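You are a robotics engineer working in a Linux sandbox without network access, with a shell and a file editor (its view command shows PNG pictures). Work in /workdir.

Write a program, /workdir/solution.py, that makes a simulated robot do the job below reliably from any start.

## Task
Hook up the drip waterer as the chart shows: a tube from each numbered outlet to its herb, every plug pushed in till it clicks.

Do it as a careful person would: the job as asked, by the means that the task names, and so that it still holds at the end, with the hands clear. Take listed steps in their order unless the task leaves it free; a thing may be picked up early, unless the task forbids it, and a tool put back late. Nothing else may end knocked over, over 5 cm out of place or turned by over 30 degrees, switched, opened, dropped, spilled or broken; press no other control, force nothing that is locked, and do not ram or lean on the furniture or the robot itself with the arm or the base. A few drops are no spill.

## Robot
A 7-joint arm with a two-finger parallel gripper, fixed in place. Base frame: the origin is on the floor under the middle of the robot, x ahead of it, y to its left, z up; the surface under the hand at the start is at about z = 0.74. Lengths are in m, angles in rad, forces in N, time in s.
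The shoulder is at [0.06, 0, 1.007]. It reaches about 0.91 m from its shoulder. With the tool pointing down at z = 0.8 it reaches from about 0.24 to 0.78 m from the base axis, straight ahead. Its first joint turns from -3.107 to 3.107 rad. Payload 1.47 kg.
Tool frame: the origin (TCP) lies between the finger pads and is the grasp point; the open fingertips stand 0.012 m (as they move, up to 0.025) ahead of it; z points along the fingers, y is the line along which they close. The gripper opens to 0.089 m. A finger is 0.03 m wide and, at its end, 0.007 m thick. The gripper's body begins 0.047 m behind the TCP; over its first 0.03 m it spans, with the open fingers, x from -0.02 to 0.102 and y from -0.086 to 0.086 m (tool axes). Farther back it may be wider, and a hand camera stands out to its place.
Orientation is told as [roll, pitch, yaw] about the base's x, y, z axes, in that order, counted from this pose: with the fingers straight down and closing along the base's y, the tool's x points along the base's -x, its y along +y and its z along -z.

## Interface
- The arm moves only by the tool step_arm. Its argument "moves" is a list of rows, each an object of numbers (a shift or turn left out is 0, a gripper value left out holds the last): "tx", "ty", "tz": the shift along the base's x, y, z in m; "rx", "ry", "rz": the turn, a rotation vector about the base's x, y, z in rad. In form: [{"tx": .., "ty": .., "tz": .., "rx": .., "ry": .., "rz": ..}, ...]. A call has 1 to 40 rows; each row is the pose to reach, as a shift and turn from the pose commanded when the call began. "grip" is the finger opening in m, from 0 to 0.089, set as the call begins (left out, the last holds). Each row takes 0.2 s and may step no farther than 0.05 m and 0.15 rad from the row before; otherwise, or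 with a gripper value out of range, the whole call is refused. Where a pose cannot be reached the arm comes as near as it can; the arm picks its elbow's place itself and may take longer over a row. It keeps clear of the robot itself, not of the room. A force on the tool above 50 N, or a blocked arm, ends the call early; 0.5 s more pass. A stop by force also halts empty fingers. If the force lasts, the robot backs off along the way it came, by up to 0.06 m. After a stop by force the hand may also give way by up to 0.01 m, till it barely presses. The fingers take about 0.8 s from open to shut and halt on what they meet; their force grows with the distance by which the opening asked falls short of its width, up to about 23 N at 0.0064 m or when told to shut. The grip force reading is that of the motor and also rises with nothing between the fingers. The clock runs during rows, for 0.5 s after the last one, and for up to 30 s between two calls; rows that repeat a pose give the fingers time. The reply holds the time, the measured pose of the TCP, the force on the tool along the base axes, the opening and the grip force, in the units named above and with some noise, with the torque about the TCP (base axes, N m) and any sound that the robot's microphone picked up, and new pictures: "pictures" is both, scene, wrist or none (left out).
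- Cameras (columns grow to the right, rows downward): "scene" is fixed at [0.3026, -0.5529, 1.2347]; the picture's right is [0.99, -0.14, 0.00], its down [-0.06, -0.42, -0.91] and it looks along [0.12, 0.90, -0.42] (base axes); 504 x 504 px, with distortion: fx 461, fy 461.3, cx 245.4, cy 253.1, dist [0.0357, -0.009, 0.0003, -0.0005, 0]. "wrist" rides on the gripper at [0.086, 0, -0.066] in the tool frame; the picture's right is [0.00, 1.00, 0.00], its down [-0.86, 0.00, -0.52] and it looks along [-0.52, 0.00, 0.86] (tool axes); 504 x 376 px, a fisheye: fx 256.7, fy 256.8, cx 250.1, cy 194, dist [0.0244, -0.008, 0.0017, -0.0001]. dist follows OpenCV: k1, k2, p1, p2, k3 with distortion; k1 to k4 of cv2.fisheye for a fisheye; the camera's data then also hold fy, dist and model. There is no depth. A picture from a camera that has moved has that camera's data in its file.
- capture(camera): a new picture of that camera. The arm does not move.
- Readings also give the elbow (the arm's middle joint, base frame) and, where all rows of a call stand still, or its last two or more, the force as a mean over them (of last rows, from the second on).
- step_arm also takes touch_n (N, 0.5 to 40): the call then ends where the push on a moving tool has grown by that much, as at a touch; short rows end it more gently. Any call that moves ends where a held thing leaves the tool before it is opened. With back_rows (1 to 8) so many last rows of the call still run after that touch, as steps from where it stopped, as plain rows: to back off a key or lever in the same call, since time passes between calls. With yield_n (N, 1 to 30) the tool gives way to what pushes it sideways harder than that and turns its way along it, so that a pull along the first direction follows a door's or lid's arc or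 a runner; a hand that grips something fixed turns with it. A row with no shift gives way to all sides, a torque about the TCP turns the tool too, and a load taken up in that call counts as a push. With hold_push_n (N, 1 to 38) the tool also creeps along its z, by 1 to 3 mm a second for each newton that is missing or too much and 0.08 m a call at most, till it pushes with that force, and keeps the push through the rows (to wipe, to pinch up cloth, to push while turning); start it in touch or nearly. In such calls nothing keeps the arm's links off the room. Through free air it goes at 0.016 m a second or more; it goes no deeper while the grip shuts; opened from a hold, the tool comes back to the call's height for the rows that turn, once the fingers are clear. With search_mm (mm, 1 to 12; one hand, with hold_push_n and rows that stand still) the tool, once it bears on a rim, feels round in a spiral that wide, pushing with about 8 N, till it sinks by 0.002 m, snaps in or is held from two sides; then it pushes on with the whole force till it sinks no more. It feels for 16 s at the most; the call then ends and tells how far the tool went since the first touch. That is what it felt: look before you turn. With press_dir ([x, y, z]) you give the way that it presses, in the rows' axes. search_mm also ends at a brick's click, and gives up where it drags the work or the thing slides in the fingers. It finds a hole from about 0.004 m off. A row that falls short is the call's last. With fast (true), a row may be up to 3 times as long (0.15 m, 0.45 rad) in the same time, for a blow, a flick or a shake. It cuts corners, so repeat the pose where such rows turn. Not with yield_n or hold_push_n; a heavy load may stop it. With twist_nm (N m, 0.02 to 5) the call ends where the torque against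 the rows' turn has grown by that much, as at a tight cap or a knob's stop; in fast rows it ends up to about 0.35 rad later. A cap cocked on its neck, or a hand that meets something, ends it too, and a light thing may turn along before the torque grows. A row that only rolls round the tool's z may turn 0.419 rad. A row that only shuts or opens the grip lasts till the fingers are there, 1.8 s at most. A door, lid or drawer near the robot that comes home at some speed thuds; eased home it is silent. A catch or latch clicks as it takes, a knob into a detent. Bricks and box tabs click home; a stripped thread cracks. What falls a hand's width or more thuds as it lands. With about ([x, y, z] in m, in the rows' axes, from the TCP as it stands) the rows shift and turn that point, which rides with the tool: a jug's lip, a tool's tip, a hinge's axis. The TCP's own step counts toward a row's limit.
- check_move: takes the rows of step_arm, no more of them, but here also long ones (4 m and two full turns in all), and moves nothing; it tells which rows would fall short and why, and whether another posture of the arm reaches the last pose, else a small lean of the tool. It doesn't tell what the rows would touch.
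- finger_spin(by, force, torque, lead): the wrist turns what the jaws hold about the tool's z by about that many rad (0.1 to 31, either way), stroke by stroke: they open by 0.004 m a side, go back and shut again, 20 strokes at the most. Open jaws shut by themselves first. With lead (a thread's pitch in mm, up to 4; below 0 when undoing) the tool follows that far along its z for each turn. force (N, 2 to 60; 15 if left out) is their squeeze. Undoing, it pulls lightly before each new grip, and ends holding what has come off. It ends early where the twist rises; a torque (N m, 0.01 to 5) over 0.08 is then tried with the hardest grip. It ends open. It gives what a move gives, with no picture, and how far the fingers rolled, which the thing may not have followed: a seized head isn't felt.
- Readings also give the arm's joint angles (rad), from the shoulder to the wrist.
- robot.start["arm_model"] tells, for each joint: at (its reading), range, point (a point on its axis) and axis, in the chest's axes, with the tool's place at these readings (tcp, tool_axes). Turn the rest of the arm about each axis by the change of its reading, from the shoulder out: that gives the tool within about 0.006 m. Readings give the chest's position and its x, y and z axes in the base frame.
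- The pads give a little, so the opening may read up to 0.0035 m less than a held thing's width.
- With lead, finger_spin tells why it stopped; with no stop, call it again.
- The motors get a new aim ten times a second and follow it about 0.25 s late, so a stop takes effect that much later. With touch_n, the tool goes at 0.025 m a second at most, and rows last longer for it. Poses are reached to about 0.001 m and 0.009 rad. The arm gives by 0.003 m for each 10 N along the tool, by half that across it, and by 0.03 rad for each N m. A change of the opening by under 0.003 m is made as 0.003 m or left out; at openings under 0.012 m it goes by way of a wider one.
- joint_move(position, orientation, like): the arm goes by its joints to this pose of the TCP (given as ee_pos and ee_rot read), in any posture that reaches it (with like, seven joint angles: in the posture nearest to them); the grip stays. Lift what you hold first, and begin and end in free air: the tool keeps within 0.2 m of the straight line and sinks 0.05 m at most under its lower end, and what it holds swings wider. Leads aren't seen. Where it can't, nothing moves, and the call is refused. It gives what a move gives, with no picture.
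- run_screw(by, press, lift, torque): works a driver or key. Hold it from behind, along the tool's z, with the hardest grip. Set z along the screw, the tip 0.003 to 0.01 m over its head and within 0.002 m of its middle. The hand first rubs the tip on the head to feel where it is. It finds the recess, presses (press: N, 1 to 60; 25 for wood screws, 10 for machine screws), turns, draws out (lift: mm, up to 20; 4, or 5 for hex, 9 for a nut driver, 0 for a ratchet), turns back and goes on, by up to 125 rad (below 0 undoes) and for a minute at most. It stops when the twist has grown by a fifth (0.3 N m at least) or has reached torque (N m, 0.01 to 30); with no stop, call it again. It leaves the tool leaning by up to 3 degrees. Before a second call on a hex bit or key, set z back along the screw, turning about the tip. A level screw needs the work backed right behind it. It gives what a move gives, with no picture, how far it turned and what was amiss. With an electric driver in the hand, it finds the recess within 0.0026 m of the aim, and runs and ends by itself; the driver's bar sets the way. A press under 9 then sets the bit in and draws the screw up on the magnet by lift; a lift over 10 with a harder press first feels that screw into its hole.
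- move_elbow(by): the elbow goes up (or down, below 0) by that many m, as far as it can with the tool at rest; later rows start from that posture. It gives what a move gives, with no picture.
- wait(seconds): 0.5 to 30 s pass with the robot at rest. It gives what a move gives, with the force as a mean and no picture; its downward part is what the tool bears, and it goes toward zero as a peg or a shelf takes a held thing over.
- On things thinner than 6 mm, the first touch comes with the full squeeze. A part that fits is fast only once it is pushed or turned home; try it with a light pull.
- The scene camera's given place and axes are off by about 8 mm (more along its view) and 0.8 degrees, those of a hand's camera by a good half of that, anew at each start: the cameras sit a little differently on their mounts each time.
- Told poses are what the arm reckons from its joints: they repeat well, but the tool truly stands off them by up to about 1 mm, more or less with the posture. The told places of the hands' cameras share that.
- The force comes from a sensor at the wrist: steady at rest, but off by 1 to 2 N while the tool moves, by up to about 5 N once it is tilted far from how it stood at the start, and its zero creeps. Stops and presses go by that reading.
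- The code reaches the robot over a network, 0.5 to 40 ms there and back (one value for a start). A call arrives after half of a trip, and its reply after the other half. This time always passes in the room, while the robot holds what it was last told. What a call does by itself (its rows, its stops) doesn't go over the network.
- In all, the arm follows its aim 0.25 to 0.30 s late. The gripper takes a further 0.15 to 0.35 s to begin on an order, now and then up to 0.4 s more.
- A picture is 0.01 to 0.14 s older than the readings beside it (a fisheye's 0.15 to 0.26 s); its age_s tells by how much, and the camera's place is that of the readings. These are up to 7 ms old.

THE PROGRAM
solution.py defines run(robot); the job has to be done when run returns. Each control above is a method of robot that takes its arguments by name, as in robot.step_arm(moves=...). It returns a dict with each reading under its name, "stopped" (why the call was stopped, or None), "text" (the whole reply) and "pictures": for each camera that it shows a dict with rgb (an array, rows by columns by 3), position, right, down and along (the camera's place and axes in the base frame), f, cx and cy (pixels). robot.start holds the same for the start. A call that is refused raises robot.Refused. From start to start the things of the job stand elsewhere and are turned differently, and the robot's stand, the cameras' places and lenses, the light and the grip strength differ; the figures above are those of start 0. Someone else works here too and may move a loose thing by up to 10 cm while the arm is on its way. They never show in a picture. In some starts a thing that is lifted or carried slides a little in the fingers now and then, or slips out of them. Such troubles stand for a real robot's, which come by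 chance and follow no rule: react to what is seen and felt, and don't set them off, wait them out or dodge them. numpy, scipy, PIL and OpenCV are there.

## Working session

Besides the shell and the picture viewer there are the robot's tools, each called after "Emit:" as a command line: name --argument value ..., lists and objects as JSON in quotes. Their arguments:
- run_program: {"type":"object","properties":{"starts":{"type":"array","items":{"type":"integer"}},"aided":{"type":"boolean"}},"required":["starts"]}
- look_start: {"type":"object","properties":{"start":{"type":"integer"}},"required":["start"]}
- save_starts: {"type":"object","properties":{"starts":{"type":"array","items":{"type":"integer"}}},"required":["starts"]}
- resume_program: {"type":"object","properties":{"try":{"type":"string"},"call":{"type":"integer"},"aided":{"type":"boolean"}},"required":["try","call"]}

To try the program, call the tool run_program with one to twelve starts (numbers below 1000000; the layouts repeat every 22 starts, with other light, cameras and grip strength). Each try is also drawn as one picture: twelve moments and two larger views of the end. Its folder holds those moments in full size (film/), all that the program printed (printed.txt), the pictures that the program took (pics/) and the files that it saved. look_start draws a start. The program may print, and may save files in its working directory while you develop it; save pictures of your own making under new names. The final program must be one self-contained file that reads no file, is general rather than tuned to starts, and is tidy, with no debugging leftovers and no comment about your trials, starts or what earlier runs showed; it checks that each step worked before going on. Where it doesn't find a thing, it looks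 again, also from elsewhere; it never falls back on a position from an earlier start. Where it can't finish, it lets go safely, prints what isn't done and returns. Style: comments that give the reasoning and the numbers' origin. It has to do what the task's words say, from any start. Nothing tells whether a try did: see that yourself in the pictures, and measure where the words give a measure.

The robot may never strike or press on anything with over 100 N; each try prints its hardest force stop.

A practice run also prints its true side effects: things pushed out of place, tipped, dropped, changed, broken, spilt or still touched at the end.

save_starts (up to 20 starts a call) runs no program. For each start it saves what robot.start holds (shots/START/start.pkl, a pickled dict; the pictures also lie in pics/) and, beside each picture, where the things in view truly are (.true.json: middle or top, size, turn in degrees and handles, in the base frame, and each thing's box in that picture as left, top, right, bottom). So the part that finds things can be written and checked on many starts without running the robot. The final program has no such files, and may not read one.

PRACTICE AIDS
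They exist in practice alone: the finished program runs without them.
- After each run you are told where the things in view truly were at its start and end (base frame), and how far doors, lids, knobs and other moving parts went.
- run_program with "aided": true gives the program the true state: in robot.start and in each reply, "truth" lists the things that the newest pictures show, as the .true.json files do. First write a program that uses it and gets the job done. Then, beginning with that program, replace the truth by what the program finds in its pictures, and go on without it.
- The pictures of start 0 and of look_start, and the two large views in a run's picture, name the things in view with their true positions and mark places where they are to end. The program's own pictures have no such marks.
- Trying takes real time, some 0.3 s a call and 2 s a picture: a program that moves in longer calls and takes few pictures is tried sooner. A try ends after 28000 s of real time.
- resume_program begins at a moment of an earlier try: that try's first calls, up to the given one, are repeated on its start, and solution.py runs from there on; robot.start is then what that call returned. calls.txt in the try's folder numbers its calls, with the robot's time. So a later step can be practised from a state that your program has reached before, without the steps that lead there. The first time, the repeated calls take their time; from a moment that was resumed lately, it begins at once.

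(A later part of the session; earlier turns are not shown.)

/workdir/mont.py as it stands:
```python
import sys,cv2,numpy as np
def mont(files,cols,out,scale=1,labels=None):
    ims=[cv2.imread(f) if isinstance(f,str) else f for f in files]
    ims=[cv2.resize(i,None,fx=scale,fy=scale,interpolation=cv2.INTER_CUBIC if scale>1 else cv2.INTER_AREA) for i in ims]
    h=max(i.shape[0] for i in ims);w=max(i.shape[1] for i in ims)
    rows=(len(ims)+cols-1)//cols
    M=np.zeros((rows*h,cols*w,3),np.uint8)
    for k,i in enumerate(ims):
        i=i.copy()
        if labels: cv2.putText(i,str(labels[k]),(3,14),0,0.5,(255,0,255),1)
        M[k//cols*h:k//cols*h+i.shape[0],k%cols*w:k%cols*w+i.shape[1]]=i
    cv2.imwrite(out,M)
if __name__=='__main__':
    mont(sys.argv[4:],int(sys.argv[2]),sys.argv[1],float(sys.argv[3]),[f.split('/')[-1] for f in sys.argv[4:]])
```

```bash
cd /workdir && cat src/e_tubes.py src/f_chart.py; cat mk.py ed.py lg.sh mm.py off.py; ls; ls runs | tail -30
```

```text
# ---------------------------------------------------------------- tubes

class Tracer:
    """Follows tubes through a block of space in which each cell tells how far the views agree on 'dark line'."""
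    LAYER = 0.004
    LAYERS = range(-24, 26)     # above the table, and below it for loops that hang over its edge
    STEPS = 70
    STRIDE = TUBE_LENGTH / STEPS
    FLOOR = TABLE + TUBE_R

    def __init__(self, survey, boxes):
        self.survey = survey
        self.cost = np.empty((len(self.LAYERS),) + survey.SHAPE, np.uint8)
        cells = survey.point(np.moveaxis(np.indices(survey.SHAPE), 0, -1), 0.0)
        solid = np.zeros(survey.SHAPE, bool)
        for box in boxes:
            u, v, _ = np.moveaxis(box.frame.to_local(cells), -1, 0)
            solid |= (u > CUBE - 0.002) & (u < box.depth) & (np.abs(v) < box.width / 2)
        beyond = ~survey.on_table() & (survey.frame.to_local(cells)[..., 0] < -0.15)
        self.floor = self.FLOOR + beyond * self.LAYERS[0] * self.LAYER
        for cost, k in zip(self.cost, self.LAYERS):
            doubt, count = survey.level('no_tube', self.FLOOR + k * self.LAYER)
            # Where no view can tell, a tube is neither likely nor ruled out.
            cost[:] = 255 * np.where(solid, 1, np.sqrt((doubt * count + 0.3 * 0.3) / (count + 0.3)))

    def cost_at(self, points):
        cell = self.survey.cell(points)
        layer = (points[..., 2] - self.FLOOR) / self.LAYER - self.LAYERS[0]
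        return ndimage.map_coordinates(self.cost, [layer, cell[..., 0], cell[..., 1]], float, order=1, mode='nearest') / 255

    def floor_at(self, points):
        return ndimage.map_coordinates(self.floor, self.survey.cell(points).T, order=0, mode='nearest')

    def follow(self, start, targets):
        """Beam search from a plug's rear: cost and path of one tube's length to each target, and last to anywhere."""
        stride = self.STRIDE
        turns, tilts = (a.ravel() * DEG for a in np.meshgrid([0, 6, -6, 13, -13, 22, -22], [0, 9, -9]))
        bending = 1.0 * (turns / (22 * DEG)) ** 2 + 0.12 * (tilts / (9 * DEG)) ** 2
        ends = np.array([plug.rear for plug in targets + [start]])
        ends[:, 2] = np.maximum(ends[:, 2], self.floor_at(ends))
        pos = ends[-1:]
        yaw, pitch, cost = np.array([start.heading + np.pi]), np.array([-start.pitch]), np.zeros(1)
        history, arrivals = [(pos, None)], {}
        for step in range(1, self.STEPS + 6):
            parent = np.repeat(np.arange(len(pos)), len(turns))
            yaw, pitch = (yaw[:, None] + turns).ravel(), (pitch[:, None] + tilts).ravel()
            way = np.c_[np.cos(yaw) * np.cos(pitch), np.sin(yaw) * np.cos(pitch), np.sin(pitch)]
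            new = pos[parent] + stride * way
            sunk = np.maximum(self.floor_at(new) - new[:, 2], 0)
            pitch[sunk > 0] = 0.0
            new[:, 2] += sunk
            doubt = (self.cost_at(new) + self.cost_at((new + pos[parent]) / 2)) / 2
            cost = (cost[parent] + np.tile(bending, len(pos)) + doubt + 2 * doubt ** 2 + 2 * np.abs(new[:, 2] - self.FLOOR)
                    + 99 * (sunk > stride))
            # Of paths that reach the same spot in the same direction only the cheapest goes on, and of those
            # in one neighbourhood only a few dozen, which leaves room for a tube that shows badly for a while.
            order = np.argsort(cost)
            order = order[cost[order] < cost.min() + 40]
            key = np.round(np.c_[new[order] / [0.0035, 0.0035, 0.008], yaw[order] / 0.25]).astype(np.int64)
            order = order[np.sort(np.unique(key @ [10 ** 9, 10 ** 6, 10 ** 3, 1], return_index=True)[1])]
            region = np.round(new[order, :2] / 0.03).astype(np.int64) @ [1000, 1]
            by_region = np.argsort(region, kind='stable')
            rank = np.arange(len(order)) - np.searchsorted(region[by_region], region[by_region])
            keep = order[np.sort(by_region[rank < 40])[:900]]
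            pos, yaw, pitch, cost = new[keep], yaw[keep], pitch[keep], cost[keep]
            history.append((pos, parent[keep]))
            if step == self.STEPS:
                arrivals[len(targets)] = (cost.min(), step, cost.argmin())
            if step >= self.STEPS - 6:
                for k, target in enumerate(targets):
                    gap = ends[k] - pos
                    left = gap @ ahead(target.heading)
                    total = (cost * self.STEPS / step + (gap @ left_of(target.heading) / 0.002) ** 2 + (gap[:, 2] / 0.006) ** 2
                             + (wrap(yaw - target.heading) / 0.35) ** 2 + 99 * (np.abs(left) > 0.6 * stride)
                             + ((step * stride + left - TUBE_LENGTH) / 0.007) ** 2)
                    best = total.argmin()
                    if total[best] < arrivals.get(k, (np.inf,))[0]:
                        arrivals[k] = (total[best], step, best)
        results = []
        for k in range(len(targets) + 1):
            total, step, index = arrivals[k]
            path = []
            for points, parent in history[step::-1]:
                path.append(points[index])
                index = None if parent is None else parent[index]
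            results.append((total, np.array(path[::-1])))
        return results


def pairings(items):
    if not items:
        yield []
    for k in range(1, len(items)):
        for rest in pairings(items[1:k] + items[k + 1:]):
            yield [(items[0], items[k])] + rest


def link_plugs(tracer, plugs, bias):
    """Pairs the plugs up by their tubes and turns each the right way round. `bias[a, b]` adds to a pair's cost."""
    lost = 110      # a tube that is there costs 25 to 60; beyond this a trace says no more than 'not found'
    ends = []
    for k, plug in enumerate(plugs):
        options = [] if plug.hidden else [plug] if plug.socket else [plug, plug.reversed()]
        # The tube's end is the one where the dark goes on beyond the length of a stem.
        doubts = [tracer.cost_at(p.rear - np.array([0.008, 0.012, 0.016])[:, None] * p.axis).mean()
                  - 0.2 * (p is plug and plug.way_known) for p in options]
        ends += [(k, p, 40 * (doubt - min(doubts))) for p, doubt in zip(options, doubts) if doubt < min(doubts) + 0.3]
    found = [tracer.follow(end, [p for _, p, _ in ends]) for _, end, _ in ends]
    links = {pair: [(99 * lost,)] for pair in itertools.combinations(range(len(plugs)), 2)}
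    for a, (k, end, doubt) in enumerate(ends):
        for b, (m, other, other_doubt) in enumerate(ends):
            if k < m:
                (there, path), (back, back_path) = found[a][b], found[b][a]
                cost, path = min(there, back) + min(abs(there - back), 8) / 2, path if there <= back else back_path[::-1]
                paths = (path, path[::-1]) if cost < lost else (found[a][-1][1], found[b][-1][1])
                # However badly it shows, a tube can't span more than its length.
                cost = min(cost, lost) + lost * (norm(end.rear - other.rear) > TUBE_LENGTH + 0.02)
                links[k, m].append((cost + doubt + other_doubt, end, other, *paths))
        cost, path = found[a][-1]
        unseen = Plug(path[-1] + (path[-1] - path[-2]) * (COLLAR + BODY / 2) / tracer.STRIDE, bearing(path[-1] - path[-3]))
        for m in range(k + 1, len(plugs)):
            if plugs[m].hidden:
                links[k, m].append((min(cost + 20, lost) + doubt, end, unseen, path, path[::-1]))
    links = {pair: min(options, key=lambda option: option[0]) for pair, options in links.items()}
    ranked = sorted((sum(links[pair][0] + bias[pair] for pair in pairing), pairing)
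                    for pairing in pairings(list(range(len(plugs)))))
    for total, pairing in ranked[::-1]:
        for a, b in pairing:
            plugs[a].regret[plugs[b]] = plugs[b].regret[plugs[a]] = total - ranked[0][0]
    for a, b in ranked[0][1]:
        cost, first, second, path, back_path = links[a, b]
        for plug, end, mate, points in ((plugs[a], first, plugs[b], path), (plugs[b], second, plugs[a], back_path)):
            plug.centre, plug.heading, plug.pitch, plug.mate, plug.tube = end.centre, end.heading, end.pitch, mate, points
            plug.cost = cost  #dbg


# ---------------------------------------------------------------- the chart and the labels

def hue_of(colour, white):
    """Colour against the white beside it, without its brightness."""
    shares = np.asarray(colour) / white
    return shares / shares.sum()


def chart_colours(view, row):
    """The swatch that each of the chart's lines ends in, from the first line down; None if it can't be read."""
    # The picture is straightened onto a plane about where the chart leans, 0.33 behind the sockets.
    up, left = np.meshgrid(np.arange(0.25, -0.25, -0.00125), np.arange(0.4, -0.4, -0.00125), indexing='ij')
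    rgb = view.sample(view.rgb, row.to_base(np.stack([0.33 + 0.45 * up, left, TABLE + 0.2 + 0.9 * up], -1)))
    rgb = cv2.GaussianBlur(rgb, (0, 0), 1.0)
    paper = cv2.blur(cv2.morphologyEx(rgb, cv2.MORPH_CLOSE, disc(41)), (9, 9)) + 1
    shares = rgb / paper
    coloured = (np.ptp(shares, axis=-1) > 0.2 * shares.max(-1)) & (np.ptp(paper, axis=-1) < 0.3 * paper.max(-1))
    labels, _ = ndimage.label(ndimage.binary_opening(coloured, np.ones((3, 3))))
    places, hues = [], []
    for k, window in enumerate(ndimage.find_objects(labels)):
        spot = labels[window] == k + 1
        if 14 < spot.shape[0] < 50 and 7 < spot.shape[1] < spot.shape[0] and spot.mean() > 0.6:
            places.append(np.array([(w.start + w.stop) / 2 for w in window]))
            hues.append(hue_of(np.median(shares[window][ndimage.binary_erosion(spot)], axis=0), 1.0))
    # The lines are numbered 1 to 5 from the top: an evenly spaced column of five upright, unlike swatches.
    for first, last in itertools.permutations(places, 2):
        way = (last - first) / 4
        if 20 < way[0] < 70 and abs(way[1]) < 0.4 * way[0]:
            gaps = norm(first + np.arange(5)[:, None, None] * way - np.array(places))
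            column = np.array(hues)[gaps.argmin(1)]
            if gaps.min(1).max() < 0.22 * way[0] and np.ptp(column, axis=0).max() > 0.15:
                return column
    return None


def tag_colour(views, socket):
    """The colour tag at the left end of the white label, 0.07 by 0.022, that sits above a herb's socket."""
    up, left = np.meshgrid(np.arange(55, 5, -1) * 0.001, np.arange(55, -55, -1) * 0.001, indexing='ij')
    points = socket.box.frame.to_base(np.stack([np.full_like(up, CUBE), left + socket.offset, up + SOCKET_Z], -1))
    readings = []
    for view in views:
        way = points[25, 20] - view.pos
        facing = way @ ahead(socket.heading) / norm(way) ** 2
        if facing > 0.4 and view.sample(view.seen, points[10:40, 5:95]).min() > 0.5:
            rgb = view.sample(view.rgb, points)
            white = cv2.blur(cv2.dilate(rgb.min(-1), np.ones((1, 3))), (69, 21))[15:36, 51:72]
            row, column = np.add(np.unravel_index(white.argmax(), white.shape), (15, 51))
            paper = np.percentile(rgb[row - 9:row + 10, column - 30:column + 30], 85, axis=(0, 1))
            tag = np.median(rgb[row - 6:row + 7, column - 43:column - 36], axis=(0, 1))
            readings.append((facing, hue_of(tag, paper)))
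    return max(readings, key=lambda r: r[0])[1] if readings else None


def match_herbs(swatches, tags):
    """For each line of the chart the index of its herb; None unless every tag is clearly nearest to one swatch."""
    if swatches is None or any(tag is None for tag in tags):
        return None
    gaps = norm(swatches[:, None] - np.array(tags))
    ranked = sorted((gaps[range(5), order].sum(), order) for order in itertools.permutations(range(5)))
    clear = ranked[1][0] - ranked[0][0] > 0.05 and gaps[range(5), ranked[0][1]].max() < 0.15
    return ranked[0][1] if clear else None
import sys
from dev import build
s=build()
if len(sys.argv)>1 and sys.argv[1]=='final':
    s=''.join(l for l in s.splitlines(True) if '#dbg' not in l)
    import re; s=re.sub(r'\n\n\n(?= +\S)','\n\n',s)
else:
    s=s.replace('def run(robot):','def run_(robot):')+"\n\ndef run(robot):\n    import sys; sys.path.insert(0,'/workdir')\n    import dev; dev.devrun(globals(),robot)\n"
open('solution.py','w').write(s)
def sub(f,old,new,cnt=1):
    f='/workdir/src/'+[x for x in __import__('os').listdir('/workdir/src') if x.startswith(f)][0]
    s=open(f).read(); assert s.count(old)>=1,(f,old[:60]); open(f,'w').write(s.replace(old,new) if cnt==0 else s.replace(old,new,cnt))
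def between(f,a,b,new):
    f='/workdir/src/'+[x for x in __import__('os').listdir('/workdir/src') if x.startswith(f)][0]
    s=open(f).read(); i=s.index(a); j=s.index(b,i) if b else len(s); open(f,'w').write(s[:i]+new+s[j:])
#!/bin/bash
grep -v '^  #' runs/$1/log.txt | sed 's/the herb of outlet/herb/; s/ \+/ /g' | cut -c1-${2:-150}
import sys
from mont import mont
fs=[];L=[]
run=sys.argv[1]
for a in sys.argv[2:]:
    s,ks=a.split(':')
    for k in ks.split(','): fs.append(f'runs/{run}_start{s}/map{int(k):02d}.png'); L.append(f'{s}:{k}')
mont(fs,2,'v/a.png',1,L)
from dev import *
core(globals()); say=lambda *a:print('   ',*a); keep=lambda *a:None
np.set_printoptions(precision=3,suppress=True,linewidth=200)
_R={}
def rep(d):
    if d not in _R:
        _R.clear(); out=[]; f=open(f'runs/{d}/replies.pkl','rb')
        while True:
            try: out.append(pickle.load(f))
            except Exception: break
        _R[d]=out
    return _R[d]
def reply(d,n):
    r=dict(rep(d)[n][2]); r['pictures']={c:dict(p,rgb=cv2.imdecode(p['rgb'],1)[...,::-1].copy()) for c,p in r['pictures'].items()}; return r
def job_at(d,k):
    s=state(f'runs/{d}',k,globals()); j=Job(type('R',(),dict(start=reply(d,s['calls'][-1])))()); b=j.bench
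    b.mount,b.boxes,b.row,b.partner,b.plugs=s['mount'],s['boxes'],s['row'],s['partner'],s['plugs']; b.old=s['old']; b.calls=s['calls']
    if not b.partner:
        for o,h in zip(b.sockets[:5],(9,6,8,7,5)): b.partner.update({o:b.sockets[h],b.sockets[h]:o}); b.sockets[h].name='herb '+o.name[-1]
    b.survey=Survey([View(reply(d,n),b.mount) for n in s['calls']],b.row)
    b.to_edge=ndimage.distance_transform_edt(b.survey.on_table())*b.survey.STEP
    return j
def before_line(d,text):
    "call numbers of the last picture before each log line that begins so, with the stock number"
    out=[];n=k=0
    for l in open(f'runs/{d}/log.txt'):
        if l.startswith('  #') and ' PIC ' in l: n=int(l.split()[0][1:])
        if l.startswith('stock'): k=int(l.split()[1])
        if l.startswith(text): out.append((n,k))
    return out
def bgr(v): return np.clip(v.rgb[...,::-1],0,255).astype(np.uint8)
def grey(a): return cv2.cvtColor(np.clip(a*255,0,255).astype(np.uint8),cv2.COLOR_GRAY2BGR)
__pycache__
cal0.npy
dev.py
e1.py
e2.py
e3.py
e4.py
ed.py
ins.py
lg.sh
lib0.py
mk.py
mm.py
mont.py
off.py
pics
px.sh
rp.py
runs
shots
solution.py
src
src_021
src_026
start0
t1.py
t10.py
t11.py
t12.py
t13.py
t14.py
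t15.py
t16.py
t17.py
t18.py
t2.py
t3.py
t4.py
t5.py
t6.py
t7.py
t8.py
t9.py
tl.py
v
x1.py
xlib.py
023_start22
024_start22
025_start22
026_start22
026_start23
026_start24
026_start25
026_start26
026_start41
027_start0
028_start0
029_start22
029_start23
029_start24
029_start25
029_start26
029_start31
029_start36
029_start37
029_start38
029_start40
029_start41
029_start42
030_start41
031_start41
032_start41
033_start41
034_start41
035_start41
036_start42
```

```bash
cd /workdir && cat dev.py; for s in 22 24 25; do echo ==== $s; ./lg.sh 029_start$s 130 | grep -v '^twist\|^cube\|^felt\|^in hand\|^touch\|^grip\|^enter\|^free\|^close' | head -50; done
```

```text
import glob,json,pickle,os,sys,cv2,numpy as np
from mont import mont
def build():
    return ''.join(open(f).read() for f in sorted(glob.glob('/workdir/src/*.py')))
def load(f):
    p=json.load(open(f.replace('.png','.json'))); p['rgb']=cv2.imread(f)[...,::-1].copy(); return p
def core(g):
    open('/tmp/core_%d.py'%os.getpid(),'w').write(build()); exec(compile(build(),'/tmp/core_%d.py'%os.getpid(),'exec'),g)
def truth_plugs(s):
    P=[]
    for k in (s%22,s%22+22,s%22+44):
        for c in('wrist','scene'):
            f=f'/workdir/shots/{k}/pics/000_{c}.true.json'
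            if os.path.exists(f):
                for t in json.load(open(f))['things']:
                    if t['name']=='tube plug' and all(np.linalg.norm(np.array(t['centre'])-p)>.004 for p in P): P.append(np.array(t['centre']))
    return np.array(P)
def fake(f,opening=.0888):
    """reply for a saved picture; the tool pose from the start's camera-in-tool"""
    from scipy.spatial.transform import Rotation as Ro
    d=os.path.dirname(f); p=load(f); p0=json.load(open(d+'/000_wrist.json'))
    ax=lambda p:np.array([p['right'],p['down'],p['along']]).T
    R0=np.diag([-1.,1,-1]); s=int(d.split('start')[1].split('/')[0])
    r=pickle.load(open(f'/workdir/shots/{s}/start.pkl','rb')); Rt=Ro.from_euler('xyz',r['ee_rot']).as_matrix()@R0
    C=Rt.T@ax(p0); t=(np.array(p0['position'])-r['ee_pos'])@Rt
    R=Ro.from_matrix(ax(p)@C.T).as_matrix()
    return dict(pictures=dict(wrist=p),opening=opening,ee_pos=np.array(p['position'])-R@t,ee_rot=Ro.from_matrix(R@R0).as_euler('xyz'))
def draw(S,boxes,P,name='no_tube',z=.7428):
    M=S.level(name,z)[0]; M=cv2.cvtColor(np.clip(M*200,0,255).astype(np.uint8),cv2.COLOR_GRAY2BGR)
    M[~S.on_table()]=(M[~S.on_table()]*[1,.85,.85]).astype(np.uint8)
    c=lambda p:(S.cell(np.array(p))[...,::-1]*16).astype(np.int32)
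    for b in boxes:
        if b.frame:
            for lo,hi in b.blocks(): cv2.polylines(M,[c(b.frame.to_base([[lo[0],lo[1],0],[lo[0],hi[1],0],[hi[0],hi[1],0],[hi[0],lo[1],0]]))],True,(255,255,0),1,16,4)
    cols=[(0,0,255),(0,255,0),(255,80,0),(0,255,255),(255,0,255)]; k=0
    for i,p in enumerate(P):
        cv2.line(M,tuple(c(p.centre-p.axis*.013)),tuple(c(p.centre+p.axis*.024)),(0,120,255),2,16,4)
        if p.mate is not None and p.mate in P[i:]: cv2.polylines(M,[c(p.tube[:37]),c(p.mate.tube[:37])],False,cols[k%5],1,16,4); k+=1
        cv2.circle(M,tuple(c(p.centre+p.axis*.024)),32,(255,255,255),-1,16,4)
    return M[::-1,::-1][110:430,120:900].copy()
class Logged:
    """passes calls on, keeps the replies (without pixels) and a log"""
    def __init__(s,robot):
        import time
        s.r=robot; s.Refused=robot.Refused; s.start=robot.start; s.log=open('log.txt','w'); s.f=open('replies.pkl','wb'); s.n=0; s.truth={}; s.t0=time.time(); s.keep('start',{},robot.start)
    def keep(s,name,kw,r):
        q=dict(r); q['pictures']={c:{k:(cv2.imencode('.png',np.asarray(v)[...,::-1])[1] if k=='rgb' else v) for k,v in p.items()} for c,p in (r.get('pictures') or {}).items()}
        pickle.dump((name,kw,q),s.f); s.f.flush()
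    def say(s,*a):
        print(*a,file=s.log,flush=True)
    def __getattr__(s,name):
        def call(**kw):
            import time
            r=getattr(s.r,name)(**kw); s.n+=1; r['n']=s.n; s.keep(name,kw,r)
            if r.get('pictures') and r.get('truth'): s.truth[s.n]=r['truth']
            if name!='check_move' and 'ee_pos' in r:
                s.say(f"  #{s.n} {name[:4]} n{len(kw.get('moves',[]))}",{k:v for k,v in kw.items() if k not in('moves','pictures')} or '','PIC' if r.get('pictures') else '','t%.0f/%.0f'%(r['clock'],time.time()-s.t0),np.round(r['ee_pos'],4).tolist(),'F',np.round(r['wrist_force'],1).tolist(),'o',r['opening'],'j',np.round(r['joint angles'],1).tolist(),r.get('heard') or '',(r['stopped'] or '')[:60])
            else: s.say(f"  #{s.n} {name}",r.get('text','')[:200].replace('\n',' '))
            return r
        return call
def replies(d):
    out=[]; f=open(d+'/replies.pkl','rb')
    while True:
        try: name,kw,r=pickle.load(f)
        except Exception: return out
        for p in r['pictures'].values(): p['rgb']=cv2.imdecode(p['rgb'],1)[...,::-1].copy()
        out.append((name,kw,r))
def shots(d): return [r for _,_,r in replies(d) if 'wrist' in r['pictures']]
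class Replay:
    class Refused(Exception): pass
    class End(BaseException): pass
    def __init__(s,d,upto=10**9): s.q=replies(d); s.start=s.q[0][2]; s.n=0; s.upto=upto
    def say(s,*a): print(*a)
    def __getattr__(s,name):
        def call(**kw):
            s.n+=1
            if s.n>=min(len(s.q),s.upto+1) or s.q[s.n][0]!=name: raise Replay.End(s.n)
            return s.q[s.n][2]
        return call
class Pk(pickle.Pickler):
    def persistent_id(s,o):
        if isinstance(o,type) and o.__name__ in('Plug','Socket','Box','Frame'): return o.__name__
def state(d,k,g):
    class U(pickle.Unpickler):
        def persistent_load(s,n): return g[n]
    return U(open(f'{d}/state{k:02d}.pkl','rb')).load()
def true_pairs(truths):
    out=[]
    for T in truths:
        for i,t in enumerate(T):
            if t['name']=='drip tube' and [x['name'] for x in T[i+1:i+3]]==['tube plug']*2 and (i+3>=len(T) or T[i+3]['name']!='tube plug'):
                out.append((np.array(T[i+1]['centre']),np.array(T[i+2]['centre'])))
    return out
def devrun(g,robot,fn=None):
    """runs the program with logging; g = its globals"""
    import traceback
    np.set_printoptions(precision=4,suppress=True,linewidth=200)
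    if not isinstance(robot,Replay): robot=Logged(robot)
    def say(*a): robot.say(*[round(float(x),4) if isinstance(x,(float,np.floating)) else x for x in a])
    n=[0]
    def keep(tag,b,plugs):
        n[0]+=1
        V=b.survey.views
        say(tag,n[0],'views',len(V),'hid',sum(p.hidden for p in plugs),[(round(p.cost),round(min(999,sorted(p.regret.values())[1])),'S'*(bool(p.socket)+bool(p.mate.socket))) for i,p in enumerate(plugs) if p.mate in plugs[i:]],'boxes',[((b.row.to_local(x.frame.origin)[:2]*1000).round().astype(int).tolist()) for x in b.boxes])
        if isinstance(robot,Replay): return
        for a,c in true_pairs([robot.truth[v.n] for v in V if v.n in robot.truth]):
            p,q=(min(plugs,key=lambda p:np.linalg.norm(p.centre-x)) for x in(a,c))
            if p.mate is not q and max(np.linalg.norm(p.centre-a),np.linalg.norm(q.centre-c))<.015: say('WRONG PAIR',b.row.to_local([a,c]).round(3).tolist()); break
        cv2.imwrite('map%02d.png'%n[0],draw(b.survey,b.boxes,plugs))
        with open('state%02d.pkl'%n[0],'wb') as f: Pk(f).dump(dict(mount=b.mount,boxes=b.boxes,row=b.row,partner=b.partner,plugs=plugs,calls=[v.n for v in V],old=getattr(b,'old',None)))
    g['say']=say; g['keep']=keep
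    try: (fn or g['run_'])(robot)
    except Exception: say(traceback.format_exc()); print(traceback.format_exc()[-600:])
==== 22
==== 24
==== 25
mount [ 0.0021 0.0011 -0.009 -0.0009 0.0044 0.0058]
stock 1 views 6 hid 0 [(27, 85, ''), (25, 80, ''), (27, 81, ''), (28, 63, ''), (26, 63, '')] boxes [[-5, 2], [-21, -300], [-10, 26
== next herb 4 [-0.101 -0.249 0.746] -90 0.0
```

View /workdir/start0/pics/000_scene.png

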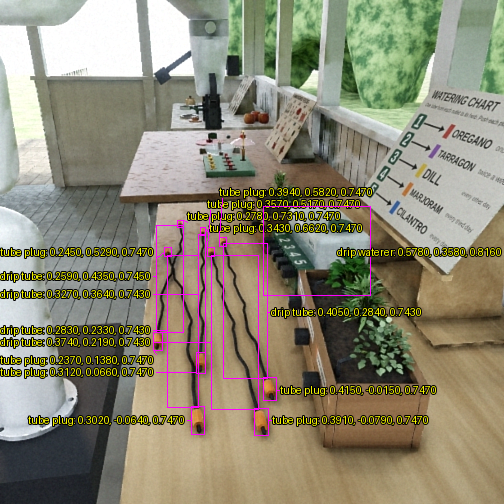

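```bash
cd /workdir && for s in 36 38 41 42; do echo ==== $s; ./lg.sh 029_start$s 150 | grep -v '^twist\|^cube\|^felt\|^in hand\|^grip\|^enter\|^free\|^close' | sed 's/boxes.*//' | head -60; done
```

```text
==== 36
mount [-0.0014 0.0002 -0.0043 0.0048 0.0005 0.0005]
stock 1 views 6 hid 0 [(38, 145, ''), (27, 65, ''), (35, 118, ''), (32, 150, ''), (36, 65, '')] 
== next herb 4 [-0.185 -0.305 0.747] -94 0.0
touch [ 0.4 0.3 -0.5] True
stock 2 views 6 hid 0 [(43, 178, 'S'), (42, 264, ''), (44, 250, ''), (32, 178, ''), (37, 221, '')] 
== next outlet 4 [-0.168 0.068 0.746] 83 0.0
touch [ 0.1 -0.5 -0.2] True
stock 3 views 11 hid 1 [(42, 198, 'SS'), (36, 151, ''), (32, 153, ''), (51, 40, ''), (69, 40, '')] 
== next herb 3 [-0.077 0.345 0.747] 99 0.0
touch [-0.2 -0.2 -0.4] True
stock 4 views 11 hid 1 [(40, 205, 'SS'), (29, 80, 'S'), (25, 49, ''), (49, 47, ''), (71, 47, '')] 
== next outlet 3 [-0.027 -0.205 0.746] -86 1.0
rearrange 0 [(3.24, -0.018), (4.2, 41), (4.2, 45), (4.33, 52), (5.89, 10), (6.29, 37)]
touch [ 0.3 -0.3 0.3] False
by top [-0.0406 0.0071 0. ] -13
stock 5 views 11 hid 1 [(44, 201, 'SS'), (32, 96, 'S'), (27, 94, ''), (51, 72, ''), (69, 72, '')] 
== next outlet 3 [-0.072 -0.198 0.746] -102 0.0
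touch [ 0.3 0.4 -0.5] True
stock 6 views 11 hid 1 [(71, 118, 'SS'), (40, 216, 'SS'), (28, 86, ''), (44, 91, ''), (70, 86, '')] 
== next herb 2 [-0.043 -0.379 0.747] -98 0.0
touch [ 0.3 0.2 -0.4] True
SETBACK a plug did not click into herb 2
stock 7 views 11 hid 1 [(80, 125, 'SS'), (44, 210, 'SS'), (48, 36, ''), (27, 81, ''), (72, 36, '')] 
== next herb 2 [-0.252 -0.435 0.746] -67 0.0
touch [ 0.4 0.1 -0.5] True
stock 8 views 11 hid 1 [(110, 127, 'SS'), (45, 211, 'SS'), (48, 44, 'S'), (29, 88, ''), (69, 44, '')] 
== next outlet 2 [-0.08 0.041 0.747] 78 1.0
rearrange 0 [(0.64, 0.018), (0.65, 0.0), (1.68, 5), (4.52, 19), (4.79, 14), (5.52, 25), (5.88, 31), (5.98, 38)]
touch [0.6 0.5 0.3] False
by top [-0.0391 0.0083 0. ] 13
stock 9 views 11 hid 1 [(73, 137, 'SS'), (44, 211, 'SS'), (47, 22, 'S'), (27, 69, ''), (65, 22, '')] 
== next outlet 2 [-0.081 0.04 0.747] 74 1.0
rearrange 0 [(0.62, 0.0), (1.56, 22), (1.59, 24), (1.96, 31), (2.31, 38), (2.86, 0.018), (4.5, 7), (4.78, 10)]
touch [0.5 0. 5.3] True
SETBACK a plug could not be picked out
stock 10 views 11 hid 1 [(73, 173, 'SS'), (42, 208, 'SS'), (47, 81, 'S'), (28, 94, ''), (64, 81, '')] 
== next outlet 2 [-0.081 0.04 0.747] 74 1.0
rearrange 1 [(0.63, 0.0), (2.88, 0.018), (3.81, 7), (4.97, 19), (5.04, 11), (5.74, 25), (6.13, 32), (6.16, 39)]
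touch [0.3 0.5 5.2] True
SETBACK a plug could not be picked out
stock 11 views 11 hid 1 [(80, 185, 'SS'), (45, 217, 'SS'), (45, 87, 'S'), (27, 63, ''), (66, 63, '')] 
== next outlet 2 [-0.082 0.041 0.747] 74 1.0
rearrange 2 [(3.34, 5), (3.44, 0.0), (3.69, 0.018), (4.75, 14), (5.05, 19), (5.35, 24), (5.93, 40), (6.05, 31)]
touch [0.5 0. 4.8] True
SETBACK a plug could not be picked out
stock 12 views 11 hid 1 [(110, 154, 'SS'), (42, 210, 'SS'), (47, 76, 'S'), (26, 74, ''), (67, 74, '')] 
== next outlet 2 [-0.081 0.041 0.747] 74 1.0
rearrange 3 [(1.42, 0.0), (1.56, 5), (3.65, 0.018), (4.93, 12), (5.18, 20), (5.56, 25), (6.01, 34), (6.19, 38)]
touch [0.1 0.1 1. ] False
by top [-0.0384 0.0111 0. ] 13
stock 13 views 11 hid 1 [(110, 121, 'SS'), (45, 209, 'SS'), (49, 76, 'S'), (28, 61, ''), (67, 61, '')] 
== next outlet 2 [-0.082 0.042 0.747] 73 1.0
rearrange 0 [(0.6, 0.0), (1.54, 5), (2.78, 0.018), (4.88, 11), (4.97, 17), (5.69, 24), (6.03, 31), (6.14, 39)]
touch [0.5 0.4 5. ] True
SETBACK a plug could not be picked out
stock 14 views 11 hid 1 [(110, 83, 'SS'), (46, 210, 'SS'), (46, 70, 'S'), (26, 64, ''), (63, 64, '')] 
== next outlet 2 [-0.082 0.042 0.747] 73 1.0
rearrange 1 [(0.65, 0.0), (1.54, 5), (1.58, 24), (1.59, 22), (1.94, 31), (2.29, 38), (2.83, 0.018), (4.94, 14)]
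touch [ 0.8 -0.3 5.2] True
SETBACK a plug could not be picked out
==== 38
mount [ 0.0029 -0.0057 -0.0033 -0.0065 0.002 0.0102]
stock 1 views 6 hid 0 [(29, 107, ''), (35, 122, ''), (23, 52, ''), (27, 52, ''), (28, 107, '')] 
== next herb 4 [-0.154 -0.297 0.746] -99 0.0
touch [-0.1 -0.4 -0.4] True
SETBACK a plug did not click into herb 4
stock 2 views 6 hid 0 [(26, 274, ''), (32, 274, ''), (34, 174, ''), (25, 174, ''), (27, 183, '')] 
== next herb 4 [ 0.004 -0.404 0.793] -11 0.67
touch [-0.2 0. 0.1] False
SETBACK a tube caught on the way
stock 3 views 6 hid 0 [(27, 279, ''), (37, 272, ''), (32, 171, ''), (29, 171, ''), (26, 286, '')] 
== next herb 4 [ 0.004 -0.403 0.794] -12 0.68
touch [-0.6 0.1 -0.4] False
SETBACK a plug did not click into herb 4
stock 4 views 6 hid 0 [(27, 177, ''), (25, 285, ''), (35, 284, ''), (25, 177, ''), (25, 293, '')] 
== next herb 4 [-0.069 -0.401 0.747] -82 0.0
touch [ 0.1 -0.3 -0.4] True
stock 5 views 6 hid 0 [(32, 82, 'S'), (29, 82, ''), (26, 285, ''), (34, 283, ''), (25, 228, '')] 
== next outlet 4 [-0.184 0.106 0.746] 94 0.0
touch [ 0.1 -0.1 -0.5] True
stock 6 views 6 hid 0 [(42, 88, 'SS'), (23, 88, ''), (27, 315, ''), (35, 263, ''), (22, 263, '')] 
== next herb 3 [-0.029 0.368 0.747] 89 0.0
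touch [ 0.2 0.4 -0.8] True
SETBACK something is in the way of a socket
stock 7 views 11 hid 0 [(34, 97, 'SS'), (21, 97, ''), (29, 154, ''), (25, 18, ''), (20, 18, '')] 
== next herb 2 [-0.026 -0.36 0.748] -88 0.0
touch [ 0.5 -0.6 -0.5] True
stock 8 views 6 hid 0 [(36, 108, 'SS'), (29, 169, 'S'), (22, 108, ''), (29, 35, ''), (22, 35, '')] 
== next outlet 2 [-0.099 0.213 0.747] 86 0.0
touch [ 0.4 -0.1 -0.3] True
stock 9 views 6 hid 0 [(71, 242, 'SS'), (48, 116, 'SS'), (26, 116, ''), (28, 52, ''), (21, 52, '')] 
== next herb 3 [-0.087 0.408 0.747] 68 1.0
rearrange 0 [(4.83, 52), (5.09, 4), (5.58, 51), (5.87, 39), (6.41, 37), (6.62, 10), (7.51, 28), (7.52, 18)]
by tube [-0.081 -0.003 0.743] [-0.0796 -0.0408 0. ] 0.7903 0.0 0.021
touch [ 0.2 -0.1 -0.7] True
stock 10 views 6 hid 0 [(48, 282, 'SS'), (40, 121, 'SS'), (22, 121, ''), (27, 53, ''), (24, 53, '')] 
== next herb 3 [-0.107 0.395 0.747] 85 1.0
rearrange 0 [(3.04, 31), (3.25, 24), (3.27, 16), (3.31, 17), (4.53, 38), (5.53, 45), (6.23, 3), (6.84, 52), (7.0, 64)]
by tube [-0.137 0.132 0.743] [ 0.0826 -0.2592 0. ] 0.8686 0.0025 0.021
touch [-0.3 -0.5 -0.5] True
stock 11 views 11 hid 0 [(110, 184, 'SS'), (46, 119, 'SS'), (27, 119, ''), (48, 22, ''), (29, 22, '')] 
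== next herb 3 [-0.075 0.142 0.747] 104 1.0
rearrange 0 [(0.24, 0.0), (0.54, 0.018), (2.54, -0.018), (2.77, 38), (2.85, 5), (2.96, 31), (2.97, 26), (3.13, 63), (5.43, 50), (5.85, 57)]
touch [ 0. -0.2 -0.2] False
by top [-0.0268 0.0242 0. ] 6
stock 12 views 11 hid 0 [(52, 241, 'SS'), (48, 122, 'SS'), (25, 122, ''), (38, 22, ''), (25, 22, '')] 
== next herb 3 [-0.068 0.178 0.747] 59 0.44
touch [ 0.4 -0.3 -0.7] True
SETBACK something is in the way of a socket
stock 13 views 6 hid 0 [(52, 275, 'SS'), (44, 123, 'SS'), (27, 123, ''), (31, 142, ''), (31, 142, '')] 
== next herb 3 [-0.103 0.168 0.747] 102 0.0
touch [ 0.1 -0.2 -0.4] True
SETBACK something is in the way of a socket
==== 41
mount [ 0.0049 -0.0005 -0.0028 -0.0014 -0.0065 0.005 ]
stock 1 views 6 hid 0 [(29, 86, ''), (27, 64, ''), (29, 113, ''), (27, 68, ''), (31, 64, '')] 
== next herb 4 [-0.126 -0.437 0.747] -88 0.0
touch [-0.4 -0. -0.3] True
stock 2 views 6 hid 0 [(30, 186, 'S'), (26, 176, ''), (26, 228, ''), (30, 224, ''), (23, 176, '')] 
== next outlet 4 [-0.171 0.108 0.746] 82 0.0
touch [-0.2 -0.7 0.1] True
stock 3 views 6 hid 0 [(45, 243, 'SS'), (28, 259, ''), (28, 259, ''), (26, 267, ''), (31, 243, '')] 
== next herb 2 [-0.122 -0.32 0.746] -89 0.0
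touch [ 0. -0.3 -0.2] True
stock 4 views 6 hid 0 [(43, 252, 'SS'), (34, 107, 'S'), (27, 107, ''), (25, 201, ''), (31, 251, '')] 
== next outlet 2 [-0.138 0.223 0.746] 84 0.0
touch [ 0.1 0.1 -0.1] True
SETBACK a plug did not click into outlet 2
stock 5 views 6 hid 0 [(49, 293, 'SS'), (43, 158, 'S'), (27, 158, ''), (28, 217, ''), (24, 201, '')] 
== next outlet 2 [-0.194 0.118 0.746] 59 0.99
unfit False True 0.0135
SETBACK a plug could not be gripped where it lay
stock 6 views 6 hid 0 [(54, 288, 'SS'), (42, 216, 'S'), (28, 216, ''), (29, 279, ''), (25, 289, '')] 
== next outlet 2 [-0.194 0.119 0.746] 59 1.0
rearrange 1 [(0.12, 0.0), (0.42, 0.018), (0.42, -0.018), (3.68, 50), (4.28, 3), (4.5, 12), (5.02, 18), (6.98, 24), (7.13, 40), (7.32, 35)]
touch [0.6 0.4 0.1] False
by top [ 0.0343 -0.0206 0. ] -13
stock 7 views 6 hid 0 [(50, 277, 'SS'), (47, 177, 'S'), (28, 177, ''), (26, 207, ''), (26, 221, '')] 
== next outlet 2 [-0.16 0.098 0.745] 44 0.0
touch [-0.4 0.2 -0.2] True
stock 8 views 6 hid 0 [(42, 260, 'SS'), (48, 293, 'SS'), (29, 267, ''), (27, 317, ''), (29, 260, '')] 
== next herb 3 [-0.099 0.219 0.746] 91 0.0
touch [-0.3 -0.2 -0.1] True
stock 9 views 6 hid 0 [(42, 268, 'SS'), (47, 242, 'SS'), (36, 231, 'S'), (26, 248, ''), (28, 231, '')] 
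== next outlet 3 [-0.11 -0.225 0.746] -75 0.0
touch [ 0.1 -0.2 -0.3] True
stock 10 views 6 hid 0 [(42, 237, 'SS'), (47, 213, 'SS'), (48, 213, 'SS'), (25, 279, ''), (27, 266, '')] 
== next herb 5 [-0.205 -0.292 0.746] -82 0.0
touch [ 0.5 -0.7 -0.6] True
stock 11 views 6 hid 0 [(43, 246, 'SS'), (48, 211, 'SS'), (47, 211, 'SS'), (36, 239, 'S'), (29, 248, '')] 
== next outlet 5 [-0.231 0.305 0.746] 93 0.0
touch [ 0.1 -0.3 -0.1] True
SETBACK a plug did not click into outlet 5
stock 12 views 6 hid 0 [(42, 225, 'SS'), (47, 211, 'SS'), (43, 211, 'SS'), (52, 220, 'S'), (37, 220, '')] 
== next outlet 5 [-0.071 -0.091 0.746] -12 0.0
touch [ 0.6 0.3 -0.2] True
SETBACK a plug did not click into outlet 5
stock 13 views 6 hid 0 [(41, 259, 'SS'), (51, 214, 'SS'), (46, 214, 'SS'), (47, 141, 'S'), (36, 141, '')] 
== next outlet 5 [-0.064 -0.092 0.751] -35 0.79
SETBACK a plug could not be gripped where it lay
stock 14 views 6 hid 0 [(43, 256, 'SS'), (51, 212, 'SS'), (44, 212, 'SS'), (45, 143, 'S'), (38, 143, '')] 
== next outlet 5 [-0.065 -0.092 0.75 ] -36 1.0
rearrange 1 [(0.66, 0.0), (0.97, 0.018), (1.11, 14), (1.18, 17), (1.28, 6), (1.5, 24), (2.53, 41), (2.92, -0.018), (3.63, 45), (7.31, 52)]
touch [-0.2 -0.2 1. ] False
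by top [ 0.0304 -0.0088 0. ] 3
stock 15 views 6 hid 0 [(43, 247, 'SS'), (53, 212, 'SS'), (47, 212, 'SS'), (46, 162, 'S'), (41, 162, '')] 
== next outlet 5 [-0.032 -0.094 0.747] -30 0.0
touch [ 0.2 0.3 -0.3] True
SETBACK a box is no longer where it was
==== 42
mount [ 0.0004 0.0041 0.001 0.0031 -0.0023 0.0047]
stock 1 views 11 hid 1 [(51, 9, ''), (33, 39, ''), (36, 28, ''), (38, 9, ''), (39, 50, '')] 
== next herb 3 [-0.087 0.326 0.746] 85 0.0
touch [ 0.1 0.2 -0.9] True
SETBACK something is in the way of a socket
stock 2 views 11 hid 0 [(36, 97, ''), (22, 23, ''), (22, 113, ''), (41, 23, ''), (42, 155, '')] 
== next herb 4 [-0.07 -0.434 0.746] -84 0.0
touch [ 0.9 1.1 -0.8] True
stock 3 views 6 hid 0 [(49, 143, 'S'), (26, 34, ''), (47, 143, ''), (45, 34, ''), (27, 214, '')] 
== next outlet 4 [-0.141 0.102 0.746] 85 0.15
touch [-0.1 -0.6 -0.8] True
stock 4 views 6 hid 0 [(63, 223, 'SS'), (28, 50, ''), (24, 275, ''), (52, 223, ''), (37, 50, '')] 
== next herb 3 [-0.154 0.365 0.747] 87 0.0
touch [-0.3 0.1 -1. ] True
SETBACK a plug did not click into herb 3
stock 5 views 6 hid 0 [(110, 224, 'SS'), (36, 57, ''), (33, 177, ''), (49, 224, ''), (42, 57, '')] 
== next herb 3 [-0.164 0.248 0.747] 78 0.0
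SETBACK a plug could not be gripped where it lay
stock 6 views 6 hid 0 [(66, 235, 'SS'), (36, 68, ''), (34, 233, ''), (53, 212, ''), (43, 68, '')] 
== next herb 3 [-0.239 0.227 0.747] 97 0.0
SETBACK a plug could not be gripped where it lay
stock 7 views 6 hid 0 [(67, 244, 'SS'), (38, 70, ''), (36, 223, ''), (49, 244, ''), (46, 70, '')] 
== next herb 2 [-0.19 -0.34 0.747] -103 1.0
rearrange 0 [(2.42, 0.0), (2.72, -0.018), (2.73, 0.018), (3.64, 39), (3.69, 45), (3.77, 52), (3.88, 59), (5.18, 37), (6.36, 5), (6.98, 17), (7.01, 16)
touch [ 0.5 -0.2 9.5] True
SETBACK a plug could not be picked out
stock 8 views 6 hid 0 [(61, 269, 'SS'), (35, 72, ''), (31, 245, ''), (51, 261, ''), (40, 72, '')] 
== next herb 2 [-0.19 -0.34 0.748] -103 1.0
rearrange 1 [(2.42, 0.0), (2.72, -0.018), (2.73, 0.018), (3.64, 39), (3.69, 45), (3.78, 52), (3.84, 59), (5.21, 37), (5.79, 3), (6.76, 26), (7.12, 21)
touch [ 1. -0.2 9.2] True
SETBACK a plug could not be picked out
```

```bash
cd /workdir && python mm.py 029 41:1,12 36:1,10 38:1,9
```

```text
(no output)
```

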